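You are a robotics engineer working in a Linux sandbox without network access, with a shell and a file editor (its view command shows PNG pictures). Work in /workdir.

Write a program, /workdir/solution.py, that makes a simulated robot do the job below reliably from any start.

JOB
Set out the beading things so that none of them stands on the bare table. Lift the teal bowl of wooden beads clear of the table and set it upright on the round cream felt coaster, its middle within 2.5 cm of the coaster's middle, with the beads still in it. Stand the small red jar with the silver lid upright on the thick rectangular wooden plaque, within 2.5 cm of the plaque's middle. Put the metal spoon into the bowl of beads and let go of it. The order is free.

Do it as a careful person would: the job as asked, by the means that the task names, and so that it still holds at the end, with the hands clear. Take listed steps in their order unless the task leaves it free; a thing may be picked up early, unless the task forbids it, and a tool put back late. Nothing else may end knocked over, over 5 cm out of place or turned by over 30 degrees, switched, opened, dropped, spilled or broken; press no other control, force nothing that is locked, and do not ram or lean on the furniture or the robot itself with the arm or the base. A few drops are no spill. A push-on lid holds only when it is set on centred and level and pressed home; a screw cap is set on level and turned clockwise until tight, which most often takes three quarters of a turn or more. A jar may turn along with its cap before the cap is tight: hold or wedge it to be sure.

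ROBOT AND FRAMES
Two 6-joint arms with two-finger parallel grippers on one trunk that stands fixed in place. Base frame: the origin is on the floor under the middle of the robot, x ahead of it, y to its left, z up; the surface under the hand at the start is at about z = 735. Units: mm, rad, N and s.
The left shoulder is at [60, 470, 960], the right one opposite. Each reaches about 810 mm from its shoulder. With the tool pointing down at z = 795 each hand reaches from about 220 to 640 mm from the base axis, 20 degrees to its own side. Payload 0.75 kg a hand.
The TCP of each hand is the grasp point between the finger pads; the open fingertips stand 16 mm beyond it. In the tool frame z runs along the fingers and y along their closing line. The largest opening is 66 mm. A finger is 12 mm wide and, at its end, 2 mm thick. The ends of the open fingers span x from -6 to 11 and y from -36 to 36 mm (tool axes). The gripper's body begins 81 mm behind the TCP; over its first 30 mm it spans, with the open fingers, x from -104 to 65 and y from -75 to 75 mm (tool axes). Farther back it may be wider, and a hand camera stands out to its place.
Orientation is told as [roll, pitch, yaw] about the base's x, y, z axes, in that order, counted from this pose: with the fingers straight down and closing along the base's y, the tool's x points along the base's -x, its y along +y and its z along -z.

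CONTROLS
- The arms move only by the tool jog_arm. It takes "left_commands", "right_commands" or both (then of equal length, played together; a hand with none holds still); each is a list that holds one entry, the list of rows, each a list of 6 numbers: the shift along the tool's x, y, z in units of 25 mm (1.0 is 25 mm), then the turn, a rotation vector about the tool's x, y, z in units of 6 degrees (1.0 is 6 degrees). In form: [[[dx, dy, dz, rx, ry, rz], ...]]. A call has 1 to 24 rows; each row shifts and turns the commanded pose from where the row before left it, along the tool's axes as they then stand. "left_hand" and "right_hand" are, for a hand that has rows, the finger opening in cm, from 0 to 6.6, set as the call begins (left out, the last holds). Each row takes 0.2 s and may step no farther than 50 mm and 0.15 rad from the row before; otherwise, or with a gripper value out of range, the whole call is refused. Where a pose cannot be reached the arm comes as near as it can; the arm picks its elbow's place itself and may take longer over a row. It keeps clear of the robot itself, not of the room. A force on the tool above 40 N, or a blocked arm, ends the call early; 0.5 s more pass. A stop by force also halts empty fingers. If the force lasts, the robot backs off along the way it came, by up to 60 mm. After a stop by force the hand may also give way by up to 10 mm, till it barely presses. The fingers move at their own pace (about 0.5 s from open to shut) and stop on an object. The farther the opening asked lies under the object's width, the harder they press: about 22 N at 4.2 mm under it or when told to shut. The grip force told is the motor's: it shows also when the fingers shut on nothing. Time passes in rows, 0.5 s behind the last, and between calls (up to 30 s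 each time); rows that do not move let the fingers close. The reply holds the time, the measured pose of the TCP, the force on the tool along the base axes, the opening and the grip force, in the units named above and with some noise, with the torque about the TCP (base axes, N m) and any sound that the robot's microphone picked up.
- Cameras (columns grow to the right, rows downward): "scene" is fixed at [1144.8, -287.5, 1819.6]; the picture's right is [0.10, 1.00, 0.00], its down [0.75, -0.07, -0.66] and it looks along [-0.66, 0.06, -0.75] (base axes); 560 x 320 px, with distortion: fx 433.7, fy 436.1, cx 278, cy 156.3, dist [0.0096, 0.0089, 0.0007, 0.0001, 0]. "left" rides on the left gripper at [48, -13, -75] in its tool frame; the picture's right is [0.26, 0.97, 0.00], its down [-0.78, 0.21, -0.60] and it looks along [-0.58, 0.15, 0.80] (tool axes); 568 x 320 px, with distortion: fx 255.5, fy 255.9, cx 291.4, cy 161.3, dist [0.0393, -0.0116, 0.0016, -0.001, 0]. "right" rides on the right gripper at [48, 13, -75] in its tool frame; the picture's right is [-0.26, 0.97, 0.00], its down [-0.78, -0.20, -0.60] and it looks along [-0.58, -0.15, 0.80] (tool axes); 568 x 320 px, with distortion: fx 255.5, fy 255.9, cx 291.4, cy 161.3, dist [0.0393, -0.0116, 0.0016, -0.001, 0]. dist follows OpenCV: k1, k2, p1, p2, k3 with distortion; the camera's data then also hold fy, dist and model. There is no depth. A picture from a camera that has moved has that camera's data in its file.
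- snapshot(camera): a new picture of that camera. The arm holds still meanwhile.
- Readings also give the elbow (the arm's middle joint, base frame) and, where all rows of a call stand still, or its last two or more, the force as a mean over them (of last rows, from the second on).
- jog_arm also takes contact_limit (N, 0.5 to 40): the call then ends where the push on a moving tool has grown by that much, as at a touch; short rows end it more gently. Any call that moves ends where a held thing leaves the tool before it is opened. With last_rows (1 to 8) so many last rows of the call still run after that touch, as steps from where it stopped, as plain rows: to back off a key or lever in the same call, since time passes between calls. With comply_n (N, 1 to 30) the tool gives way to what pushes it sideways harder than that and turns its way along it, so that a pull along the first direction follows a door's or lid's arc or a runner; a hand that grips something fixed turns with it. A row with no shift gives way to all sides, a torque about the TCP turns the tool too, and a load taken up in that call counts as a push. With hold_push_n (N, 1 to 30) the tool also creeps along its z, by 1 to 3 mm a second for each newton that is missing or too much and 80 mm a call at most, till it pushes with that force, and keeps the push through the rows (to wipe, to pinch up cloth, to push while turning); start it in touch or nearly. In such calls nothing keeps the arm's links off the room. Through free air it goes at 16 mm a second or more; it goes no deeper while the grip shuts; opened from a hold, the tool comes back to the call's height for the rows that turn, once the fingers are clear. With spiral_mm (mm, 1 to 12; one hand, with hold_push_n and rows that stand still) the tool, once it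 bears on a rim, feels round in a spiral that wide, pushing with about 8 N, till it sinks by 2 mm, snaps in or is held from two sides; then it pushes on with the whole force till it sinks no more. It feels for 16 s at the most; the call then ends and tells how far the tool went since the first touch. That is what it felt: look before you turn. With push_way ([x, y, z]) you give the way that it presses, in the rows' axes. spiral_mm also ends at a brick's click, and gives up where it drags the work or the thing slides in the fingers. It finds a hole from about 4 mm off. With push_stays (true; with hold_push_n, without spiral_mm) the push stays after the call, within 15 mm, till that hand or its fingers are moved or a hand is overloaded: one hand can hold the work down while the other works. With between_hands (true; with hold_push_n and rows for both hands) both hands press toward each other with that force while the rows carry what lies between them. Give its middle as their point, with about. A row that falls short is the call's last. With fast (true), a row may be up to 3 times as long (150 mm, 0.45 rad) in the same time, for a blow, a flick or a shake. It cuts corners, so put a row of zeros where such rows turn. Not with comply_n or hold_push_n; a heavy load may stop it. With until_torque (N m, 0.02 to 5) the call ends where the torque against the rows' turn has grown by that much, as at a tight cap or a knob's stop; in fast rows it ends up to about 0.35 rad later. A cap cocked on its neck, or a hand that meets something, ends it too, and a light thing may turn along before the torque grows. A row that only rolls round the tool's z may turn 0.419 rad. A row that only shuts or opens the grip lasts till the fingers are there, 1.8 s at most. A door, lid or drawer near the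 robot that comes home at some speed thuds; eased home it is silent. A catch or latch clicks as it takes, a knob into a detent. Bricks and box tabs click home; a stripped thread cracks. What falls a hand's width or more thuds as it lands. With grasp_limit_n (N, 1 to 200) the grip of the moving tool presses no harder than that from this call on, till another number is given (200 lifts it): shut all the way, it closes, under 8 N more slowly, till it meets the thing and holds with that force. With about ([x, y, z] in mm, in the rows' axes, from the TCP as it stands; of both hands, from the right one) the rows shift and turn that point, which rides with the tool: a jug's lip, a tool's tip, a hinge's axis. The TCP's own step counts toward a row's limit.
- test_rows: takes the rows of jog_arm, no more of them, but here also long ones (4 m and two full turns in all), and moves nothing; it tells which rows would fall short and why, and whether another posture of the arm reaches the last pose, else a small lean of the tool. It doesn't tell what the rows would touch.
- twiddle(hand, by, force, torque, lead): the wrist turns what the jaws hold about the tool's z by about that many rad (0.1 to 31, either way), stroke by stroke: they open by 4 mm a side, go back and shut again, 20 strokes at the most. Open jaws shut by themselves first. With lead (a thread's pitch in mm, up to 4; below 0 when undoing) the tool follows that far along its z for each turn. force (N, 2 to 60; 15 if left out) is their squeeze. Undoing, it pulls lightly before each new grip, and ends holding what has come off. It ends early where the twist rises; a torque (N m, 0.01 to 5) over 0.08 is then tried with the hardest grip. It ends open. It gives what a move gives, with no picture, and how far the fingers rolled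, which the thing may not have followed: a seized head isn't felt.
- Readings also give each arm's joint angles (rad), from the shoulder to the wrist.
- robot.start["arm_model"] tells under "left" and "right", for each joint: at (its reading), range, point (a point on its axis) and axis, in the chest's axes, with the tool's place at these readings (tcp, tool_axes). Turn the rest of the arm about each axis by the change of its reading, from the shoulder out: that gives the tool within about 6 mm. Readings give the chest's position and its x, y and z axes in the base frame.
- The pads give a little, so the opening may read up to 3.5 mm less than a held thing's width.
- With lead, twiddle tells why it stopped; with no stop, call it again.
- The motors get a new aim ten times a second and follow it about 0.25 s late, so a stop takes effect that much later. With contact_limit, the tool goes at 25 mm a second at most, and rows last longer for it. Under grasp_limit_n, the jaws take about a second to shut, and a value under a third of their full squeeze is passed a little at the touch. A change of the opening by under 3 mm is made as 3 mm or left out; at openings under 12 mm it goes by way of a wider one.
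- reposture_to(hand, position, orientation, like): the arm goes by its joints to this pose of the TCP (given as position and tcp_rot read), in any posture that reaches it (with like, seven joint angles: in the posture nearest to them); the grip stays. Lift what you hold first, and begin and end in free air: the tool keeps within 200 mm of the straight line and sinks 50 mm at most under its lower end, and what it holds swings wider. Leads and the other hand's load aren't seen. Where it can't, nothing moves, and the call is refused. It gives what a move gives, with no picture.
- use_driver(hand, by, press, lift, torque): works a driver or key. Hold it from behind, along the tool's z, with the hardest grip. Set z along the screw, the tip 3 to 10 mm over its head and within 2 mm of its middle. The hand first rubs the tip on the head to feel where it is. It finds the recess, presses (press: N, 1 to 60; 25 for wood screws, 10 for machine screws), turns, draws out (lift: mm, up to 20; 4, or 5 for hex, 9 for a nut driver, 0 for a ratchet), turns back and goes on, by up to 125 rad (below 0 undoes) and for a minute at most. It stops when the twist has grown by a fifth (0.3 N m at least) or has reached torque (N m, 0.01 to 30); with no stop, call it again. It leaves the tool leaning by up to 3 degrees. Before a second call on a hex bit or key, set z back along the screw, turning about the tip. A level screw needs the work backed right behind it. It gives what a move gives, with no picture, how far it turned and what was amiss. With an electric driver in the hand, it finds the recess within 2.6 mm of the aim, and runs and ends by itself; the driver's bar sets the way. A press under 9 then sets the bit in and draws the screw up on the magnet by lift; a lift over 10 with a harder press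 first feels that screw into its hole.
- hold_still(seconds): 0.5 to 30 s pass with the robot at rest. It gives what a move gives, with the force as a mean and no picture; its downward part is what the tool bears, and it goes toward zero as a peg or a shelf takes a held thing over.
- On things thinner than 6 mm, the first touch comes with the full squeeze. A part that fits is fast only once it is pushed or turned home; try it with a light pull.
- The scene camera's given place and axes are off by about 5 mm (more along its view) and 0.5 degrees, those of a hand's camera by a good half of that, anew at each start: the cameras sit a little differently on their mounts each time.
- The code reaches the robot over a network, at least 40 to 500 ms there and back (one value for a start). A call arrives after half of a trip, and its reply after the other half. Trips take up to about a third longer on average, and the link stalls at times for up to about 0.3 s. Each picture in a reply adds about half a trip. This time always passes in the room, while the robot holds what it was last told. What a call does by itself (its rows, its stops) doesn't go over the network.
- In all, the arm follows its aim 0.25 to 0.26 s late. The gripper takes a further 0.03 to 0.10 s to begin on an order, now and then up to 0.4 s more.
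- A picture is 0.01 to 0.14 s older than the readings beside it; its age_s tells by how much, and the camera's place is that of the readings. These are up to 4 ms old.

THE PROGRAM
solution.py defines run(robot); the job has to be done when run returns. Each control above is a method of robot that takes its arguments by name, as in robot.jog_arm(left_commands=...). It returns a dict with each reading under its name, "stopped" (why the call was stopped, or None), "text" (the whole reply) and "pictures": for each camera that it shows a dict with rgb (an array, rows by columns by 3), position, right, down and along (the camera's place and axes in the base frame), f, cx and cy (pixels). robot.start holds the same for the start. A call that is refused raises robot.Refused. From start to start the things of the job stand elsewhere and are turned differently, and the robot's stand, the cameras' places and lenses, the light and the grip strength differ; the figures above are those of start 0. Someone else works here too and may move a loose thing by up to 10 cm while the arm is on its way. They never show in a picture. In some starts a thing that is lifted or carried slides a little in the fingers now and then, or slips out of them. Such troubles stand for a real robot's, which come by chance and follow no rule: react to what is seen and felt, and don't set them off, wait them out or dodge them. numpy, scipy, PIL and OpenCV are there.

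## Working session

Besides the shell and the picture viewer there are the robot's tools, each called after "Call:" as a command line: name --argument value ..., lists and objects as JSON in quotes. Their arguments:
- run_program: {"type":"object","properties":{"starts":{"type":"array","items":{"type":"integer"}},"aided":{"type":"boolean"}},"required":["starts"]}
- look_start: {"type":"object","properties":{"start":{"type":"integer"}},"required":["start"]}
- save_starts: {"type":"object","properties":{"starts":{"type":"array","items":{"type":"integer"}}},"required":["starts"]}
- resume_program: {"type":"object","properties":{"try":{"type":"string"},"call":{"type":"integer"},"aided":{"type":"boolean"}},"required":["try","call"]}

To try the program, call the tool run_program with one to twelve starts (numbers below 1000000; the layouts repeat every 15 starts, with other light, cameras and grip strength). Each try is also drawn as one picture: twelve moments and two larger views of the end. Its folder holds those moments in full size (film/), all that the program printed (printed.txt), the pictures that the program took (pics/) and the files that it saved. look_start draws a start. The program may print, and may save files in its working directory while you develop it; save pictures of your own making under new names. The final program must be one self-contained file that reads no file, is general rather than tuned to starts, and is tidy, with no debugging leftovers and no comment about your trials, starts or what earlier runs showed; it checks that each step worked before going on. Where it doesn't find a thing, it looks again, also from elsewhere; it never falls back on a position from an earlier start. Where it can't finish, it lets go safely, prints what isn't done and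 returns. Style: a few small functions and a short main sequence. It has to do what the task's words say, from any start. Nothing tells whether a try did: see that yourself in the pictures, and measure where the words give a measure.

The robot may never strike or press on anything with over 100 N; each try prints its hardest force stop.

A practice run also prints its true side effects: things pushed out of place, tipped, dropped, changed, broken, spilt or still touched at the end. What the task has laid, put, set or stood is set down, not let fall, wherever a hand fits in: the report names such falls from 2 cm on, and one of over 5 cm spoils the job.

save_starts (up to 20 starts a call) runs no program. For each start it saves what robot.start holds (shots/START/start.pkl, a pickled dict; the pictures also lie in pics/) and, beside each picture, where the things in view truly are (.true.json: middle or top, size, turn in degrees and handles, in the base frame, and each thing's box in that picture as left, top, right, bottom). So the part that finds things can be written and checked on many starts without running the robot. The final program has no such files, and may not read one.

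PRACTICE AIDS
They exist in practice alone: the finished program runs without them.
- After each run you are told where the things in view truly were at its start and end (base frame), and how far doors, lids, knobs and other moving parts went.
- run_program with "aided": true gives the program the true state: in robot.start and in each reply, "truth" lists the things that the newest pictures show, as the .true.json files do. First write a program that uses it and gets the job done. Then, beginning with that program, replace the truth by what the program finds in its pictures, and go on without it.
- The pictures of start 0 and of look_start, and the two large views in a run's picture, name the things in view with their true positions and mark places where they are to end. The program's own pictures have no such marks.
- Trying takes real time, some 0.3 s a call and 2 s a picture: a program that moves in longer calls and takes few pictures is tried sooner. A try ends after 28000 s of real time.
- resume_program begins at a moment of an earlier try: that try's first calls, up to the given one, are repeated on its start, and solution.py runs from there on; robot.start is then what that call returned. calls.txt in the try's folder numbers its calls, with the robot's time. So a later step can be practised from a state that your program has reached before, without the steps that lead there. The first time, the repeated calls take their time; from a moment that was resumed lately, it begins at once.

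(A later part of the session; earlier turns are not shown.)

View /workdir/tmp/m0.png

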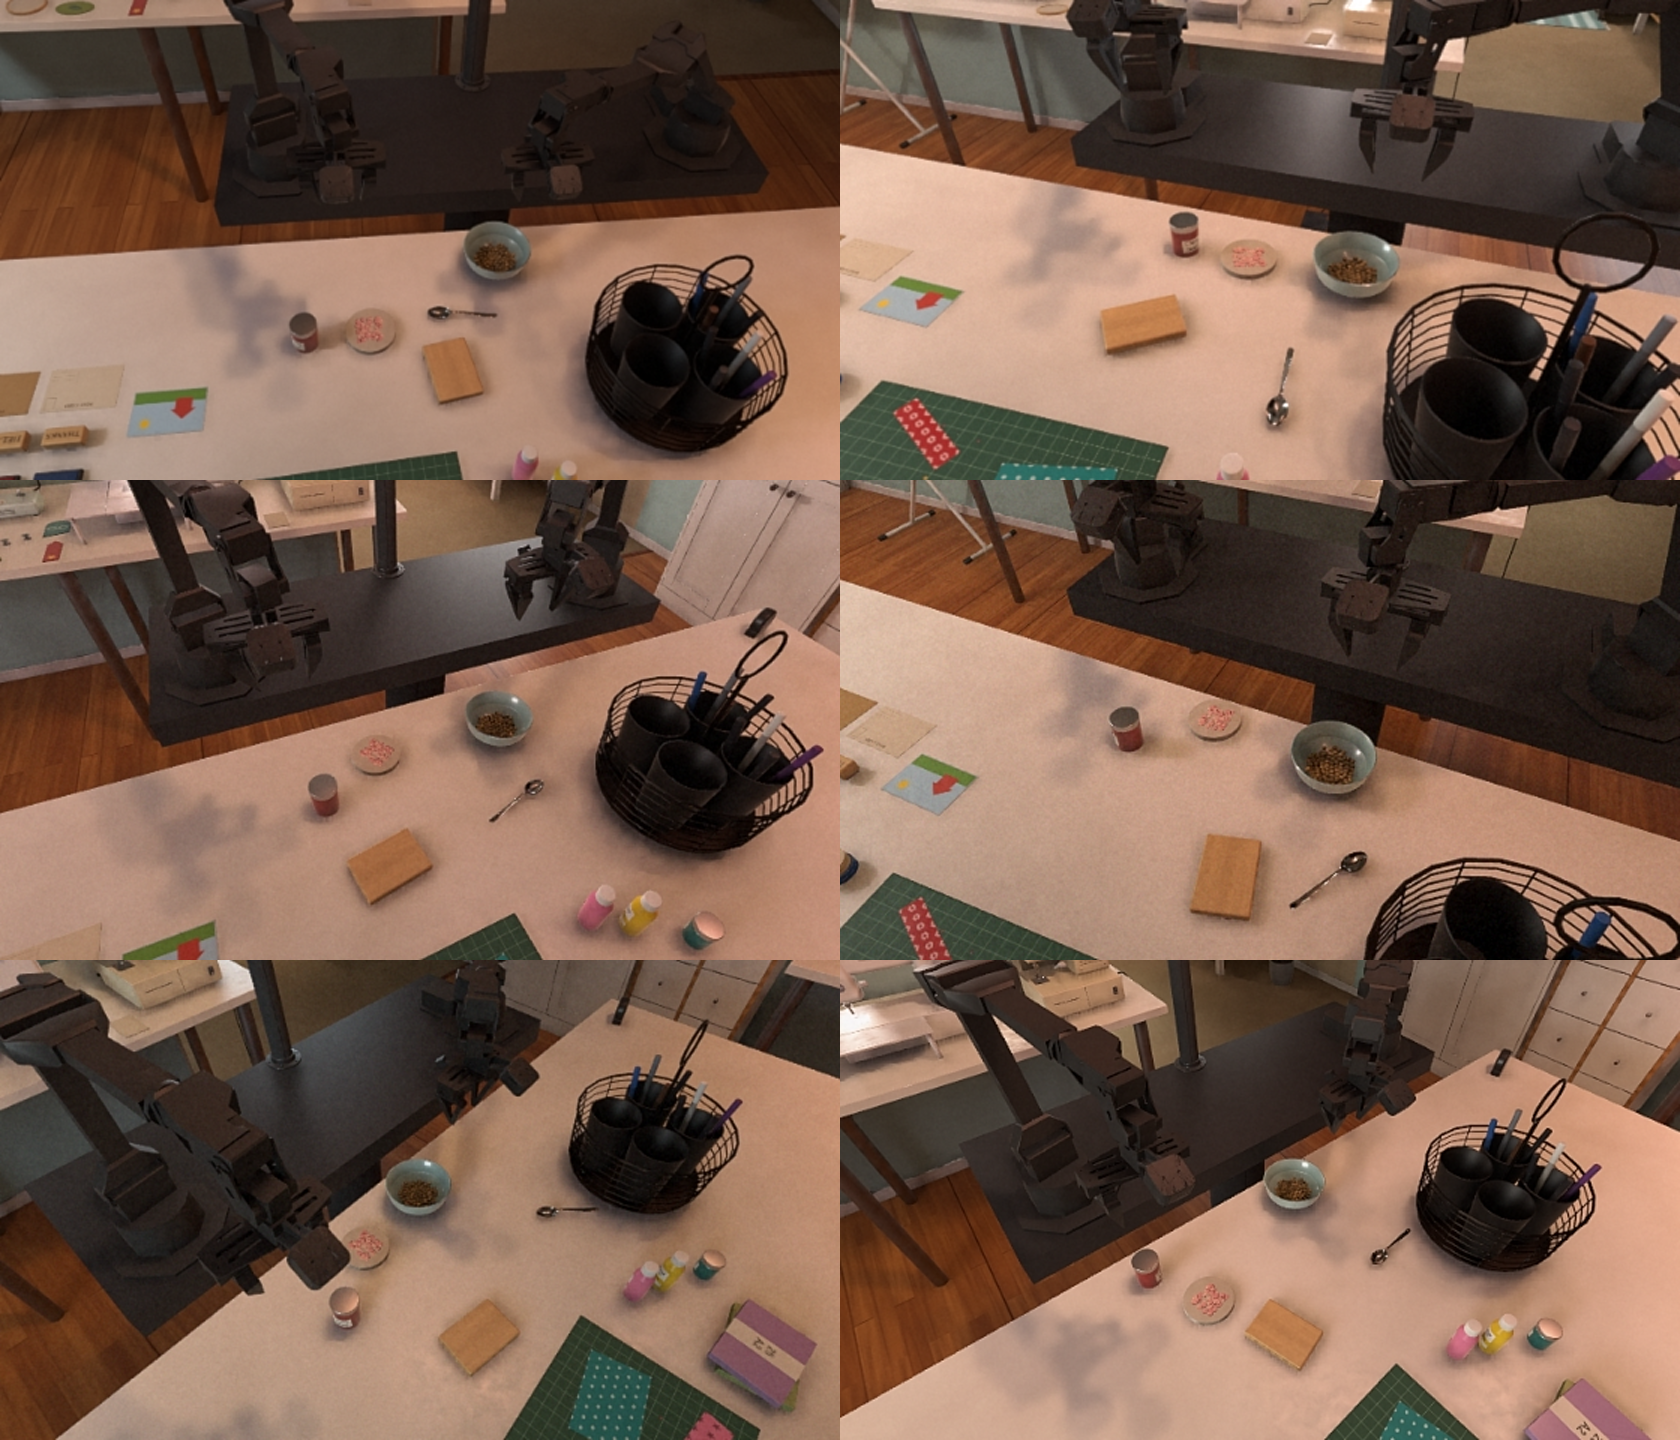

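View /workdir/tmp/m1.png

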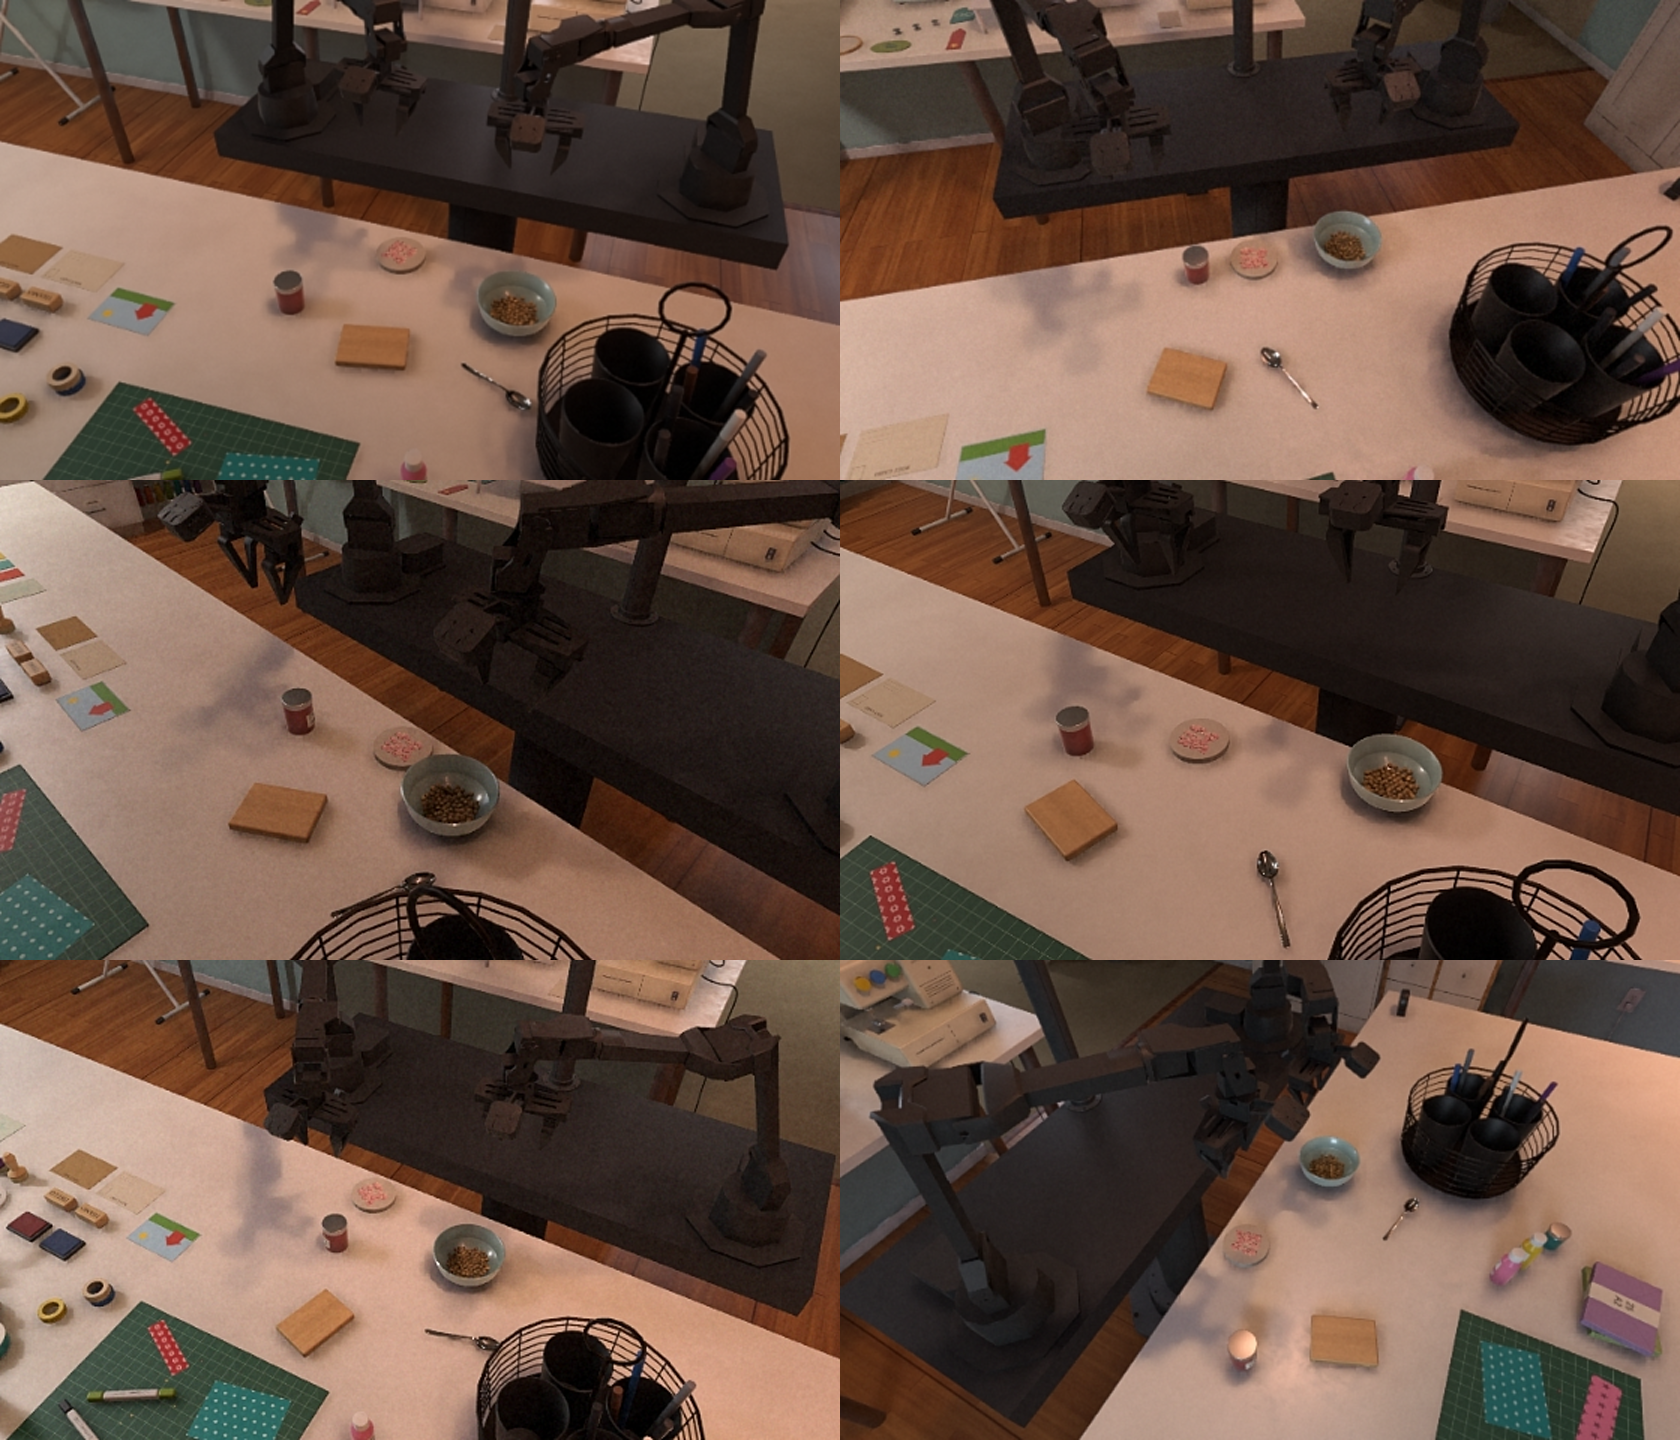

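View /workdir/tmp/m2.png

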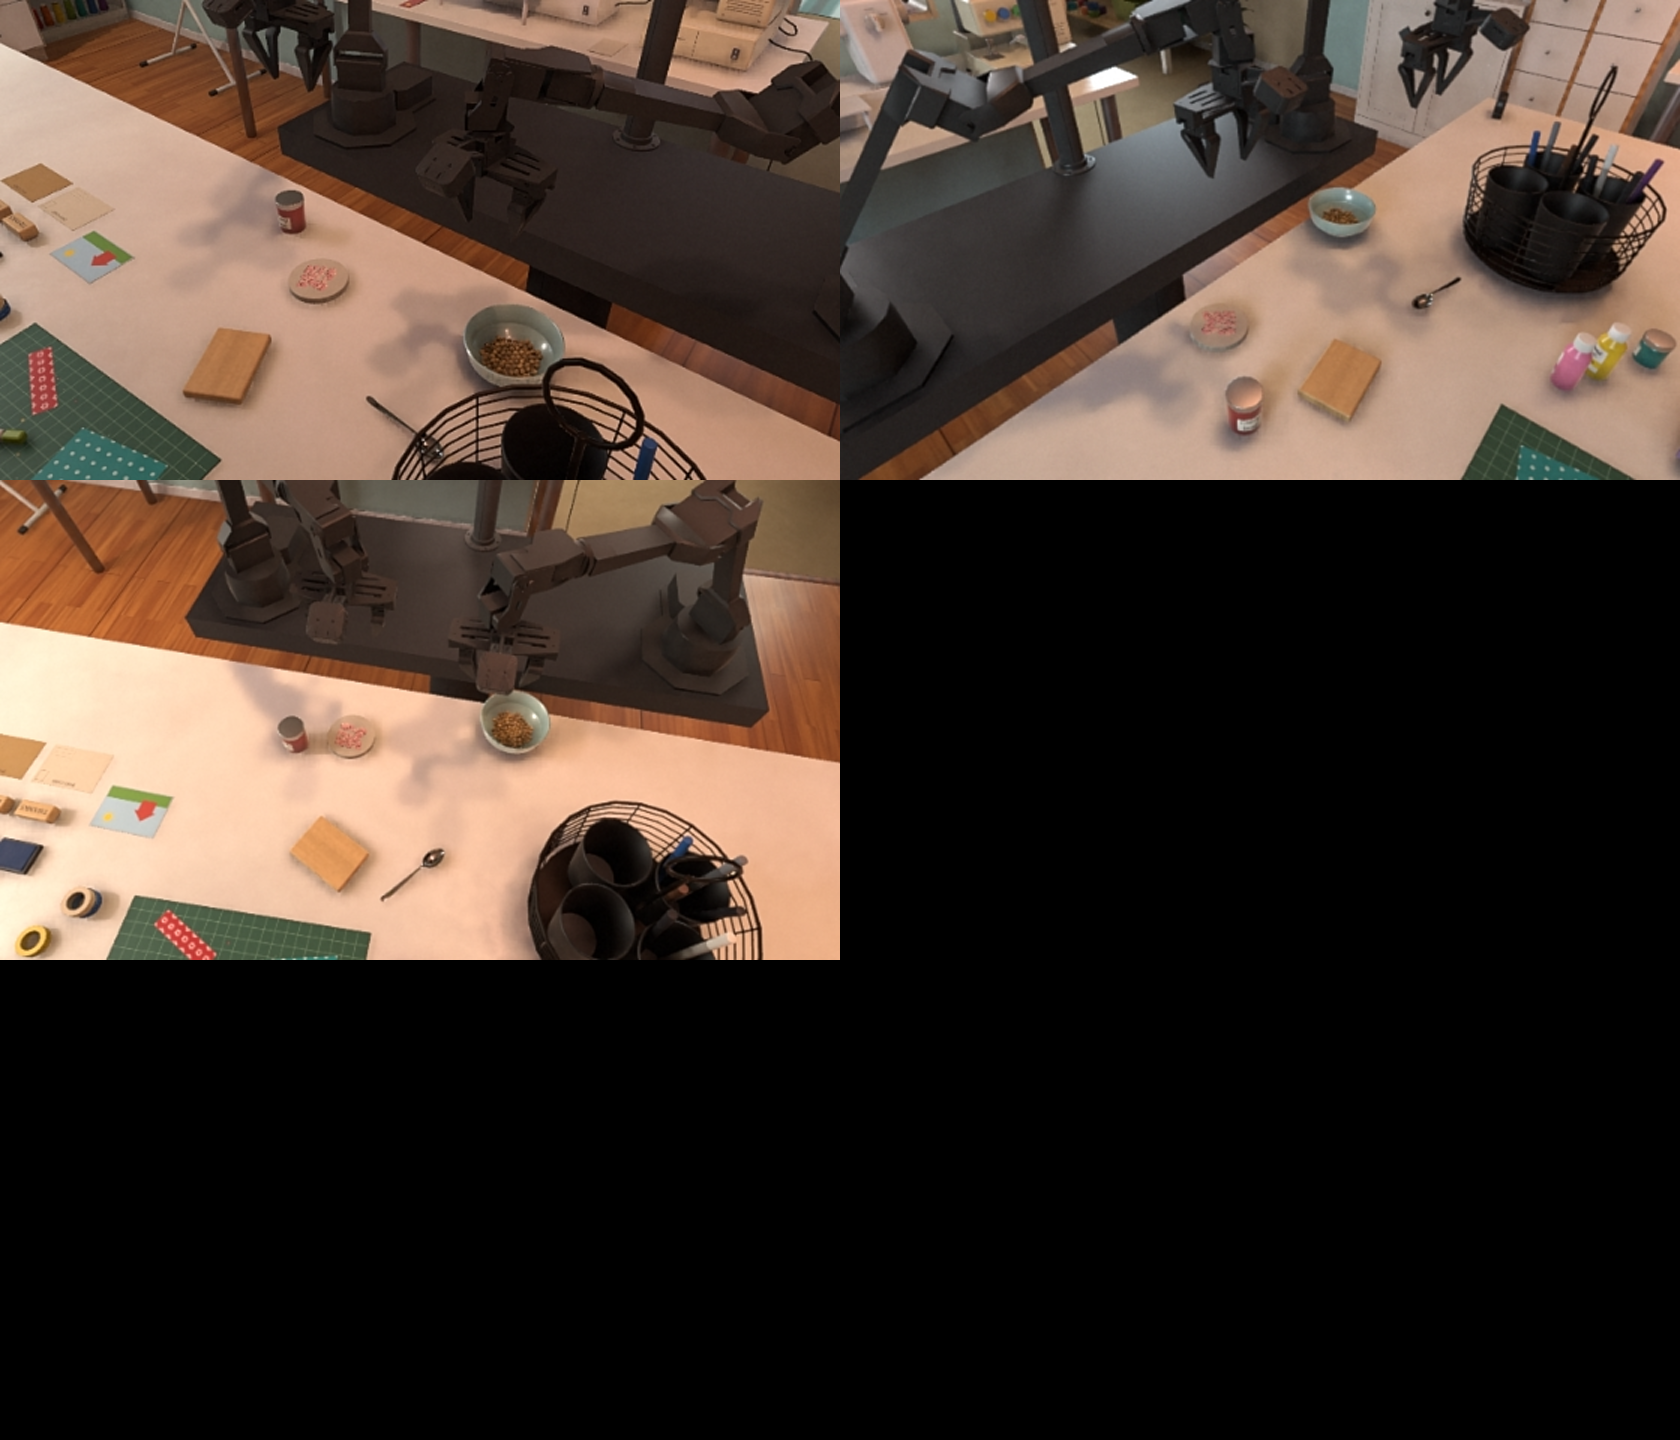

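```bash
cd /workdir; cat > tmp/mont2.py <<'E'
import pickle, numpy as np, cv2, json, sys
def load(s): return pickle.load(open(f'shots/{s}/start.pkl','rb'))
rows=[]
for s in (1,6,8,12):
    p=load(s)['pictures']
    rows.append(np.hstack([p['left']['rgb'],p['right']['rgb']]))
cv2.imwrite('tmp/m.png',np.vstack(rows)[:,:,::-1])
E
python3 tmp/mont2.py
```

```text
(no output)
```

View /workdir/tmp/m.png

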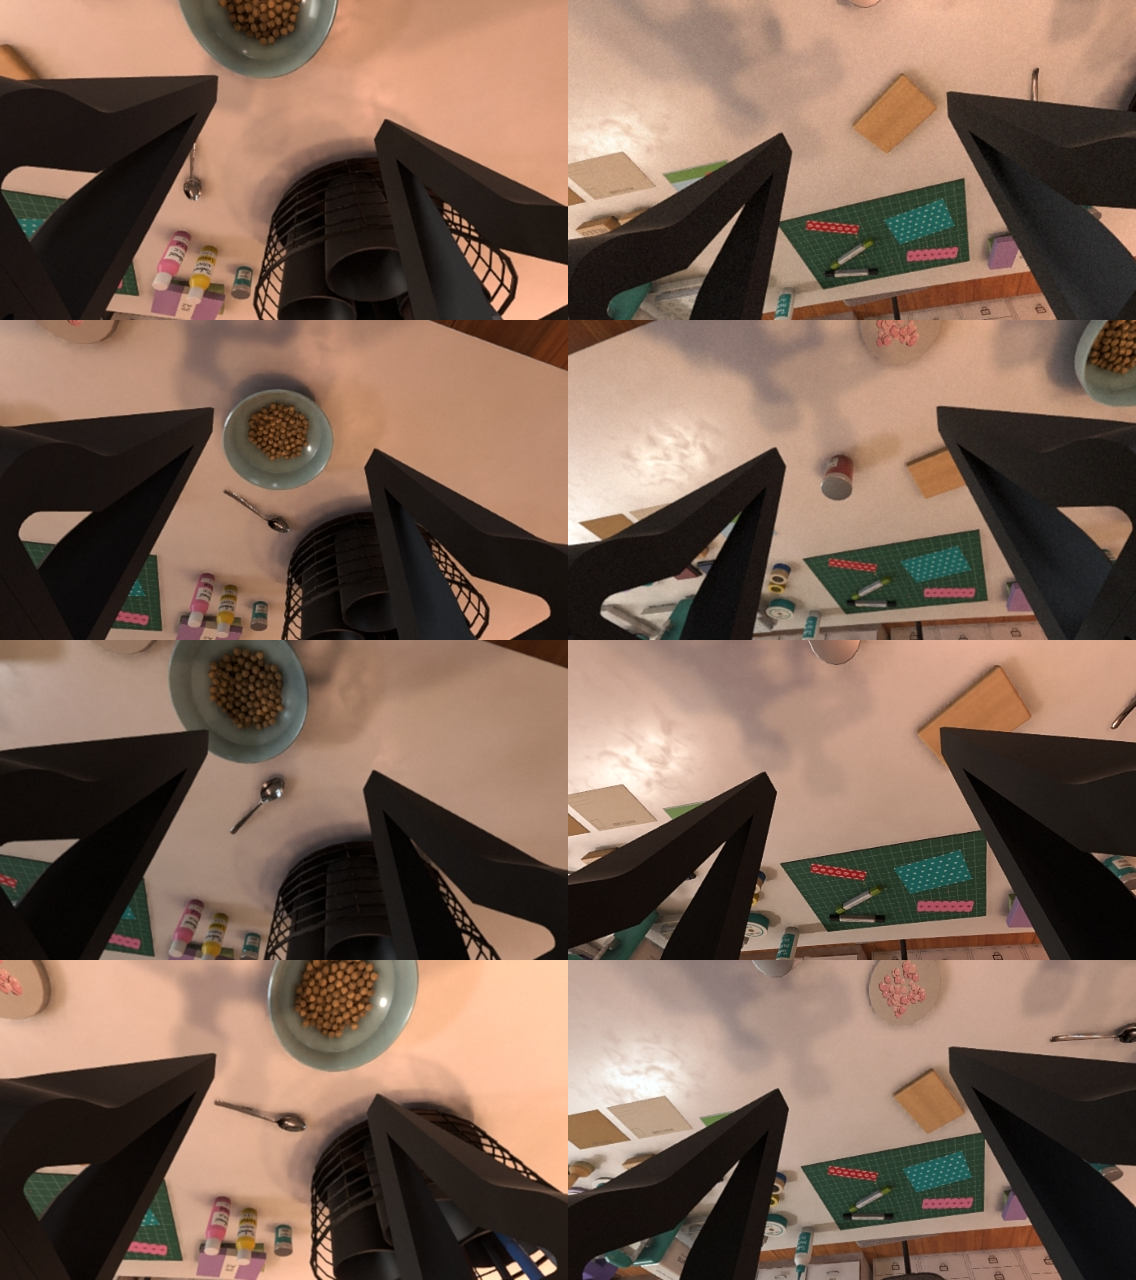

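```bash
cd /workdir; cat > solution.py <<'E'
import numpy as np, pickle, time
from scipy.spatial.transform import Rotation as Rot
R0=np.diag([-1.,1,-1])
LOG=[]
def pose(r,s):
    return np.array(r[s+'_position'],float), Rot.from_euler('xyz',r[s+'_tcp_rot']).as_matrix()@R0
class Arm:
    def __init__(s,robot,side):
        s.robot=robot; s.side=side; s.last=robot.start
        s.p,s.R=pose(robot.start,side)
    def go(s,p,R=None,step=30,hand=None,still=0,**kw):
        R=s.R if R is None else R
        p=np.array(p,float)
        rv=Rot.from_matrix(s.R.T@R).as_rotvec()
        n=int(max(1,np.ceil(np.linalg.norm(p-s.p)/step),np.ceil(np.linalg.norm(rv)/0.14)))
        rows=[];Rc=s.R
        for i in range(n):
            rows.append(list(Rc.T@(p-s.p)/n/25)+list(np.degrees(rv/n)/6))
            Rc=Rc@Rot.from_rotvec(rv/n).as_matrix()
        rows+=[[0]*6]*still
        a={s.side+'_commands':[[[float(x) for x in r] for r in rows]]}
        if hand is not None: a[s.side+'_hand']=hand
        r=s.robot.jog_arm(**a,**kw)
        s.p,s.R=p,R; s.last=r
        mp,mR=pose(r,s.side)
        print('t',r['clock'],'cmd',p.round(1),'err',(mp-p).round(1),'rot',np.degrees(Rot.from_matrix(mR@R.T).as_rotvec()).round(1),'F',r[s.side+'_wrist_force'],'w',r[s.side+'_grip_width'],r['stopped'],list(r.get('pictures',{})))
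        LOG.append(('go',s.side,p,R,r))
        return r
def run(robot):
    print([k for k in dir(robot) if not k.startswith('_')])
    T={t['name']:t for t in robot.start['truth']} if isinstance(robot.start['truth'],list) else robot.start['truth']
    print(str(robot.start['truth'])[:600])
    a=Arm(robot,'right')
    r=a.go(a.p); print(r['text'])
    a.go(a.p)
    a.go([400,-250,1000],R0)
    r=robot.snapshot(camera='right'); print(r['text'], r.keys()); LOG.append(('snap',r))
    for z in (950,900,870):
        a.go([430,-400,z])
        LOG.append(('snap',robot.snapshot(camera='right')))
    a.go([330,-300,870])
    a.go([330,-300,800],hand=2.0)
    for z in range(795,735,-4):
        a.go([330,-300,z],still=2)
    LOG.append(('snap',robot.snapshot(camera='right')))
    for z in range(743,790,6):
        a.go([330,-300,z],still=2)
    a.go([330,-300,800])
    r=a.go([330,-300,735],step=5,contact_limit=4); print(r['text'])
    a.go(a.p)
    a.go(a.p+[0,0,60])
    print(robot.test_rows(right_commands=[[[-20,0,0,0,0,0]]]))
    pickle.dump(LOG,open('log.pkl','wb'))
E
```

```text
(no output)
```

Call:
run_program --starts '[0]' --aided true

```text
start 0: the program ran to its end; ended at 52 s after 41 calls; force stops 0; side effects: none; picture: runs/002_start0/film.png
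truly, at the start (base frame, mm): wood bead bowl middle [299.0, -23.0, 763.0], turned 97.0 degrees; wool coaster middle [448.0, -294.0, 741.0], turned 2.0 degrees; bead jar middle [460.0, -418.0, 768.0], turned 44.0 degrees; wooden plaque middle [547.0, -147.0, 743.0], turned -171.0 degrees; bead spoon middle [424.0, -110.0, 742.0], turned -96.0 degrees; black caddy cup middle [537.0, 197.0, 827.0], turned -90.0 degrees; felt pen middle [535.0, 282.0, 860.0], turned -90.0 degrees; felt pen middle [587.0, 273.0, 860.0], turned -90.0 degrees; black caddy cup middle [643.0, 168.0, 827.0], turned -90.0 degrees; turning tool caddy basket middle [604.0, 236.0, 804.0], turned to -0.0 degrees (shut 0.0, open 360.0); felt pen middle [544.0, 334.0, 860.0], turned -90.0 degrees; felt pen middle [641.0, 253.0, 860.0], turned -90.0 degrees; black caddy cup middle [565.0, 303.0, 827.0], turned -90.0 degrees; felt pen middle [596.0, 324.0, 860.0], turned -90.0 degrees; felt pen middle [693.0, 244.0, 860.0], turned -90.0 degrees; felt pen middle [651.0, 305.0, 860.0], turned -90.0 degrees
truly, at the end (base frame, mm): wood bead bowl middle [299.0, -23.0, 763.0], turned 97.0 degrees; wool coaster middle [448.0, -294.0, 741.0], turned 2.0 degrees; bead jar middle [460.0, -418.0, 768.0], turned 44.0 degrees; wooden plaque middle [547.0, -147.0, 743.0], turned -171.0 degrees; bead spoon middle [424.0, -110.0, 742.0], turned -96.0 degrees; black caddy cup middle [537.0, 197.0, 827.0], turned -90.0 degrees; felt pen middle [535.0, 282.0, 860.0], turned -90.0 degrees; felt pen middle [587.0, 273.0, 860.0], turned -90.0 degrees; black caddy cup middle [643.0, 168.0, 827.0], turned -90.0 degrees; turning tool caddy basket middle [604.0, 236.0, 804.0], turned to -0.0 degrees (shut 0.0,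 open 360.0); felt pen middle [544.0, 334.0, 860.0], turned -90.0 degrees; felt pen middle [641.0, 253.0, 860.0], turned -90.0 degrees; black caddy cup middle [565.0, 303.0, 827.0], turned -90.0 degrees; felt pen middle [596.0, 324.0, 860.0], turned -90.0 degrees; felt pen middle [693.0, 244.0, 860.0], turned -90.0 degrees; felt pen middle [651.0, 305.0, 860.0], turned -90.0 degrees
truly, parts that move: turning tool caddy basket turns from 0 (shut) to 360 (open) degrees: -0 at the start, -0 to -0 on the way, -0 at the end
hort by 198.0 mm and 0.0 rad; no clear posture reaches the last pose from here)', 'truth': [{'name': 'wood bead bowl', 'centre': [299.0, -23.0, 763.0], 'size': [140.0, 136.0, 56.0], 'yaw': 97.0, 'tilt': 0, 'foot_top_z': [735.0, 791.0]}, {'name': 'wool coaster', 'centre': [448.0, -294.0, 741.0], 'size': [100.0, 100.0, 12.0], 'yaw': 2.0, 'tilt': 0, 'foot_top_z': [735.0, 747.0]}, {'name': 'bead jar', 'centre': [460.0, -418.0, 768.0], 'size': [52.0, 52.0, 66.0], 'yaw': 44.0, 'tilt': 0, 'foot_top_z': [735.0, 801.0]}, {'name': 'wooden plaque', 'centre': [547.0, -147.0, 743.0], 'size': [120.0, 85.0, 16.0], 'yaw': -171.0, 'tilt': 0, 'foot_top_z': [735.0, 751.0]}, {'name': 'bead spoon', 'centre': [424.0, -110.0, 742.0], 'size': [140.0, 29.0, 14.0], 'yaw': -96.0, 'tilt': 0, 'foot_top_z': [735.0, 749.0], 'handles': [[426.0, -91.0, 742.0]]}, {'name': 'black caddy cup', 'centre': [537.0, 197.0, 827.0], 'size': [104.0, 101.0, 135.0], 'yaw': -90.0, 'tilt': 0, 'foot_top_z': [759.0, 894.0]}, {'name': 'felt pen', 'centre': [535.0, 282.0, 860.0], 'size': [13.0, 13.0, 195.0], 'yaw': -90.0, 'tilt': 8, 'foot_top_z': [763.0, 958.0]}, {'name': 'felt pen', 'centre': [587.0, 273.0, 860.0], 'size': [13.0, 13.0, 195.0], 'yaw': -90.0, 'tilt': 8, 'foot_top_z': [763.0, 958.0]}, {'name':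 'black caddy cup', 'centre': [643.0, 168.0, 827.0], 'size': [104.0, 101.0, 135.0], 'yaw': -90.0, 'tilt': 0, 'foot_top_z': [759.0, 894.0]}, {'name': 'turning tool caddy basket', 'centre': [604.0, 236.0, 804.0], 'handles': [[604.0, 236.0, 1105.0]], 'moves': 'turns', 'axis': [0.0, 0.0, 1.0], 'pivot': [604.0, 236.0, 755.0], 'now': -0.0, 'shut_open': [0.0, 360.0]}, {'name': 'felt pen', 'centre': [544.0, 334.0, 860.0], 'size': [13.0, 13.0, 195.0], 'yaw': -90.0, 'tilt': 8, 'foot_top_z': [763.0, 958.0]}, {'name': 'felt pen', 'centre': [641.0, 253.0, 860.0], 'size': [13.0, 13.0, 195.0], 'yaw': -90.0, 'tilt': 8, 'foot_top_z': [763.0, 958.0]}, {'name': 'black caddy cup', 'centre': [565.0, 303.0, 827.0], 'size': [104.0, 101.0, 135.0], 'yaw': -90.0, 'tilt': 0, 'foot_top_z': [759.0, 894.0]}, {'name': 'felt pen', 'centre': [596.0, 324.0, 860.0], 'size': [13.0, 13.0, 195.0], 'yaw': -90.0, 'tilt': 8, 'foot_top_z': [763.0, 958.0]}, {'name': 'felt pen', 'centre': [693.0, 244.0, 860.0], 'size': [13.0, 13.0, 195.0], 'yaw': -90.0, 'tilt': 8, 'foot_top_z': [763.0, 958.0]}, {'name': 'felt pen', 'centre': [651.0, 305.0, 860.0], 'size': [13.0, 13.0, 195.0], 'yaw': -90.0, 'tilt': 8, 'foot_top_z': [763.0, 958.0]}], 'pictures': {}}
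```

```bash
cd /workdir; ls runs/002_start0 runs/002_start0/pics | head -40; cut -c1-420 runs/002_start0/printed.txt; head -5 runs/002_start0/calls.txt | cut -c1-300
```

```text
runs/002_start0:
calls.txt
film
film.png
log.pkl
pics
printed.txt
solution.py

runs/002_start0/pics:
000_left.json
000_left.png
000_right.json
000_right.png
000_scene.json
000_scene.png
004_right.json
004_right.png
007_right.json
007_right.png
009_right.json
009_right.png
011_right.json
011_right.png
034_right.json
034_right.png
['Refused', 'start']
[{'name': 'wood bead bowl', 'centre': [299.0, -23.0, 763.0], 'size': [140.0, 136.0, 56.0], 'yaw': 97.0, 'tilt': 0, 'foot_top_z': [735.0, 791.0]}, {'name': 'wool coaster', 'centre': [448.0, -294.0, 741.0], 'size': [100.0, 100.0, 12.0], 'yaw': 2.0, 'tilt': 0, 'foot_top_z': [735.0, 747.0]}, {'name': 'bead jar', 'centre': [460.0, -418.0, 768.0], 'size': [52.0, 52.0, 66.0], 'yaw': 44.0, 'tilt': 0, 'foot_top_z': [735.0, 80
t 0.9 cmd [ 389.3 -328.6 1055.3] err [ 0.   0.  -0.1] rot [0. 0. 0.] F [1.7, 2.0, 1.8] w 66.0 None []
clock: 0.9
left_position: [353.5, 20.4, 995.9]
left_tcp_rot: [0.014, 0.007, -0.002]
left_wrist_force: [-4.0, 6.1, -3.0]
left_mean force: [-3.35, 6.01, -2.74]
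left_moment: [-0.3, -0.05, -0.02]
left_grip_width: 66.0
left_grip_force: 0.1
left_joint angles: [0.993, 0.731, 0.0, 0.665, -0.002, 1.761, 0.99]
left_elbow: [194.0, 265.0, 1144.0]
right_position: [389.3, -328.6, 1055.2]
right_tcp_rot: [-0.003, 0.009, 0.0]
right_wrist_force: [1.7, 2.0, 1.8]
right_mean force: [2.46, 0.78, 1.91]
right_moment: [-0.04, 0.2, 0.01]
right_grip_width: 66.0
right_grip_force: 0.1
right_joint angles: [0.405, 0.003, 0.0, 1.583, 0.0, 1.566, 0.405]
right_elbow: [116.1, -446.0, 1260.1]
right joints allow a turn about the tool's z of: [2.618, -3.316]
chest position: [-0.0, -0.0, 960.1]
chest axes: [[1.0, 0.0, 0.0], [0.0, 1.0, 0.0], [0.0, 0.0, 1.0]]
t 1.9 cmd [ 389.3 -328.6 1055.3] err [ 0.   0.  -0.1] rot [0. 0. 0.] F [1.7, 0.9, 1.1] w 66.0 None []
t 3.5 cmd [ 400. -250. 1000.] err [-2.8 -1.9  1.6] rot [-0.3  0.3  0.2] F [-12.9, -9.0, -4.7] w 66.0 None []
taken dict_keys(['stopped', 'text', 'taken', 'truth', 'pictures'])
t 6.0 cmd [ 430. -400.  950.] err [ 0.7  2.4 -4.1] rot [-0.2  0.9  0.3] F [13.8, 4.2, 2.1] w 66.0 None []
t 7.8 cmd [ 430. -400.  900.] err [2.  1.5 6.8] rot [ 0.1 -0.6  0.3] F [3.2, 1.1, 6.4] w 66.0 None []
t 9.3 cmd [ 430. -400.  870.] err [2.7 1.6 6.7] rot [ 0.1 -0.6  0.3] F [3.9, 0.1, 6.9] w 66.0 None []
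t 11.6 cmd [ 330. -300.  870.] err [ 1.4 -1.3 -3.8] rot [-0.6  0.8  0.1] F [13.7, 7.0, -3.3] w 66.0 None []
t 13.0 cmd [ 330. -300.  800.] err [4.1 1.4 7.4] rot [ 0.3 -0.8  0. ] F [2.8, 3.4, 6.1] w 20.4 None []
t 14.4 cmd [ 330. -300.  795.] err [3.7 1.5 6.3] rot [ 0.3 -0.8  0. ] F [3.8, 1.5, 6.2] w 20.4 None []
t 15.8 cmd [ 330. -300.  791.] err [3.8 1.3 5.5] rot [ 0.2 -0.7  0. ] F [0.3, 1.0, 6.8] w 20.4 None []
t 17.2 cmd [ 330. -300.  787.] err [4.  1.3 4.6] rot [ 0.2 -0.6  0. ] F [1.1, 0.5, 5.5] w 20.4 None []
t 18.7 cmd [ 330. -300.  783.] err [4.6 1.8 5.6] rot [ 0.3 -0.8 -0.1] F [2.5, 1.1, 6.3] w 20.4 None []
t 20.1 cmd [ 330. -300.  779.] err [4.5 1.8 5.4] rot [ 0.2 -0.7 -0.1] F [3.1, 0.8, 5.7] w 20.4 None []
t 21.5 cmd [ 330. -300.  775.] err [4.1 1.4 4.6] rot [ 0.2 -0.7 -0.1] F [1.0, 0.1, 6.3] w 20.4 None []
t 23.0 cmd [ 330. -300.  771.] err [4.4 1.7 5.1] rot [ 0.2 -0.7 -0.1] F [1.8, 0.9, 6.6] w 20.4 None []
t 24.4 cmd [ 330. -300.  767.] err [4.3 1.5 5.2] rot [ 0.1 -0.6 -0.1] F [1.3, 0.4, 6.0] w 20.4 None []
t 25.8 cmd [ 330. -300.  763.] err [4.5 1.5 6. ] rot [ 0.2 -0.7 -0.1] F [1.1, 1.5, 5.7] w 20.4 None []
t 27.2 cmd [ 330. -300.  759.] err [4.5 1.4 6. ] rot [ 0.2 -0.7 -0.1] F [3.2, 1.5, 6.2] w 20.4 None []
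t 28.7 cmd [ 330. -300.  755.] err [3.6 1.  5. ] rot [ 0.1 -0.5 -0.1] F [-0.6, 0.7, 6.3] w 20.4 None []
t 30.1 cmd [ 330. -300.  751.] err [3.5 1.2 5. ] rot [ 0.1 -0.5 -0.1] F [-0.4, -1.3, 7.0] w 20.4 None []
t 31.6 cmd [ 330. -300.  747.] err [3.2 1.  5.1] rot [-0.  -0.4 -0.1] F [-2.2, -1.5, 6.4] w 20.4 None []
t 33.1 cmd [ 330. -300.  743.] err [3.2 1.1 8.4] rot [ 0.1 -0.5 -0.1] F [-5.0, -4.1, 21.5] w 19.7 None []
t 34.5 cmd [ 330. -300.  739.] err [ 3.3  1.1 12.3] rot [ 0.1 -0.6  0. ] F [-9.1, -7.9, 34.8] w 19.7 None []
t 36.5 cmd [ 330. -300.  743.] err [3.3 1.1 8.3] rot [ 0.1 -0.6  0. ] F [-9.1, -5.1, 24.6] w 19.7 None []
t 38.0 cmd [ 330. -300.  749.] err [3.1 1.  2.5] rot [ 0.  -0.5  0. ] F [1.8, 0.5, 4.4] w 20.2 None []
t 39.5 cmd [ 330. -300.  755.] err [ 0.1 -0.9 -3.5] rot [-0.5  0.3  0. ] F [4.8, 1.3, -7.1] w 20.4 None []
t 40.9 cmd [ 330. -300.  761.] err [-0.9 -1.7 -5.6] rot [-0.7  0.6  0. ] F [5.1, 4.3, -10.1] w 20.4 None []
t 42.4 cmd [ 330. -300.  767.] err [-1.1 -1.8 -6.4] rot [-0.7  0.7  0. ] F [5.9, 3.9, -10.2] w 20.4 None []
t 43.8 cmd [ 330. -300.  773.] err [-1.4 -1.8 -5.3] rot [-0.7  0.7 -0.1] F [4.5, 4.2, -11.1] w 20.4 None []
t 45.2 cmd [ 330. -300.  779.] err [-1.6 -2.1 -5.6] rot [-0.8  0.8  0. ] F [4.7, 2.0, -9.8] w 20.4 None []
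t 46.7 cmd [ 330. -300.  785.] err [-1.9 -2.3 -5.6] rot [-0.8  0.8  0. ] F [3.1, 1.8, -10.8] w 20.4 None []
t 47.7 cmd [ 330. -300.  800.] err [-3.6 -3.2 -7.3] rot [-1.   1.  -0.1] F [-1.1, -1.5, -10.8] w 20.4 None []
t 49.2 cmd [ 330. -300.  735.] err [-0.8 -1.4 57.5] rot [-0.5  0.3 -0.1] F [0.2, 0.2, -2.4] w 20.4 stopped in row 4 (right hand): the force on the tool changed by as much as was asked; the commanded pose now lies on the row's line, as far along as the tool got []
clock: 49.2
left_position: [353.3, 20.5, 996.0]
left_tcp_rot: [0.016, 0.005, -0.002]
left_wrist_force: [-0.1, 0.3, 0.1]
left_moment: [-0.06, 0.01, 0.02]
left_grip_width: 66.0
left_grip_force: 0.1
left_joint angles: [0.993, 0.731, 0.0, 0.663, -0.003, 1.763, 0.99]
left_elbow: [193.2, 265.0, 1143.0]
right_position: [329.2, -301.4, 792.5]
right_tcp_rot: [-0.009, 0.005, -0.002]
right_wrist_force: [0.2, 0.2, -2.4]
right_moment: [0.14, -0.4, 0.05]
right_grip_width: 20.4
right_grip_force: 0.0
right_joint angles: [0.562, 0.278, 0.0, 2.222, -0.007, 0.653, 0.567]
right_elbow: [178.1, -396.0, 1232.2]
right joints allow a turn about the tool's z of: [2.443, -3.491]
chest position: [-0.0, -0.0, 960.1]
chest axes: [[1.0, 0.0, 0.0], [0.0, 1.0, 0.0], [0.0, 0.0, 1.0]]
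stopped in row 4 (right hand): the force on the tool changed by as much as was asked; the commanded pose now lies on the row's line, as far along as the tool got
t 50.3 cmd [ 330. -300.  735.] err [-0.9 -1.4 57.5] rot [-0.5  0.3 -0.1] F [0.0, 0.2, -1.9] w 20.4 None []
t 51.5 cmd [ 330. -300.  795.] err [-5.1 -4.2 50.1] rot [-1.3  1.5 -0.1] F [-1.4, -1.7, -9.3] w 20.4 None []
{'stopped': None, 'text': 'right hand would fall short: row 1 (row 1: joint 2 at its end (1 is at the shoulder); short by 198.0 mm and 0.0 rad; no clear posture reaches the last pose from here)', 'right hand would fall short': 'row 1 (row 1: joint 2 at its end (1 is at the shoulder); short by 198.0 mm and 0.0 rad; no clear posture reaches the last pose from here)', 'truth': [{'name': 'wood bead bowl', 'centre': [299.
1 0.9 s jog_arm
2 1.9 s jog_arm
3 3.5 s jog_arm
4 3.8 s snapshot
5 6.0 s jog_arm
```

```bash
cd /workdir; cat > tmp/dev.py <<'E'
import pickle, numpy as np, cv2, json, sys
from scipy.spatial.transform import Rotation as Rot
def load(s): return pickle.load(open(f'/workdir/shots/{s}/start.pkl','rb'))
def truth(s):
    T={}
    for c in ('scene','left','right'):
        for t in json.load(open(f'/workdir/shots/{s}/pics/000_{c}.true.json'))['things']: T.setdefault(t['name'],t)
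    return T
def proj(c,P):
    P=np.asarray(P,float); d=P-c['position']
    z=d@c['along']; x=d@c['right']/z; y=d@c['down']/z
    k1,k2,p1,p2,k3=c['dist']; r=x*x+y*y; g=1+r*(k1+r*(k2+r*k3))
    return np.stack([c['cx']+c['f']*(x*g+2*p1*x*y+p2*(r+2*x*x)),c['cy']+c['fy']*(y*g+p1*(r+2*y*y)+2*p2*x*y)],-1)
def outlines(T):
    a=np.linspace(0,2*np.pi,60); out=[]
    def circ(c,r,z): return np.c_[c[0]+r*np.cos(a),c[1]+r*np.sin(a),z+0*a]
    def rect(t,z):
        y=np.radians(t['yaw']); u=np.array([np.cos(y),np.sin(y)])*t['size'][0]/2; v=np.array([-np.sin(y),np.cos(y)])*t['size'][1]/2
        c=np.array(t['centre'][:2]); return np.array([list(c+i*u+j*v)+[z] for i,j in ((1,1),(1,-1),(-1,-1),(-1,1),(1,1))])
    for n,t in T.items():
        if n=='wood bead bowl': out.append(circ(t['centre'],69,t['foot_top_z'][1]))
        if n=='wool coaster': out.append(circ(t['centre'],50,t['foot_top_z'][1]))
        if n=='bead jar': out+= [circ(t['centre'],26,z) for z in t['foot_top_z']]
        if n=='wooden plaque': out.append(rect(t,751))
        if n=='bead spoon': out.append(rect(t,t['centre'][2]))
        if 'basket' in n: out+= [circ(t['centre'],170,873)]
    return out
def draw(c,curves,k=1,col=(0,255,0)):
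    im=cv2.resize(c['rgb'],None,fx=k,fy=k,interpolation=cv2.INTER_CUBIC)
    for P in curves:
        if ((P-c['position'])@c['along']).min()<20: continue
        uv=(proj(c,P)+.5)*k-.5
        if np.abs(uv).max()<3000: cv2.polylines(im,[(uv*16).round().astype(np.int32)],False,col,1,cv2.LINE_AA,4)
    return im
def grid(ims,n,path='/workdir/tmp/m.png'):
    h=max(i.shape[0] for i in ims); w=max(i.shape[1] for i in ims)
    ims=[np.pad(i,((0,h-i.shape[0]),(0,w-i.shape[1]),(0,0))) for i in ims]
    while len(ims)%n: ims.append(ims[0]*0)
    cv2.imwrite(path,np.vstack([np.hstack(ims[i:i+n]) for i in range(0,len(ims),n)])[:,:,::-1])
E
cat > tmp/a.py <<'E'
from dev import *
L=pickle.load(open('/workdir/runs/002_start0/log.pkl','rb'))
T=truth(0)
ims=[draw(l[1]['pictures']['right'],outlines(T)) for l in L if l[0]=='snap']
for s in (6,8,12):
    ims.append(draw(load(s)['pictures']['left'],outlines(truth(s))))
grid(ims,2)
for s in range(15): print(s,truth(s).get('turning tool caddy basket',{}).get('centre'))
E
cd tmp; python3 a.py
```

```text
0 [604.0, 236.0, 804.0]
1 [604.0, 236.0, 804.0]
2 [604.0, 286.0, 804.0]
3 [654.0, 335.0, 804.0]
4 [604.0, 335.0, 804.0]
5 [604.0, 235.0, 804.0]
6 None
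7 None
8 [654.0, 285.0, 804.0]
9 None
10 None
11 [654.0, 335.0, 804.0]
12 [604.0, 236.0, 804.0]
13 [604.0, 535.0, 804.0]
14 [604.0, 336.0, 804.0]
```

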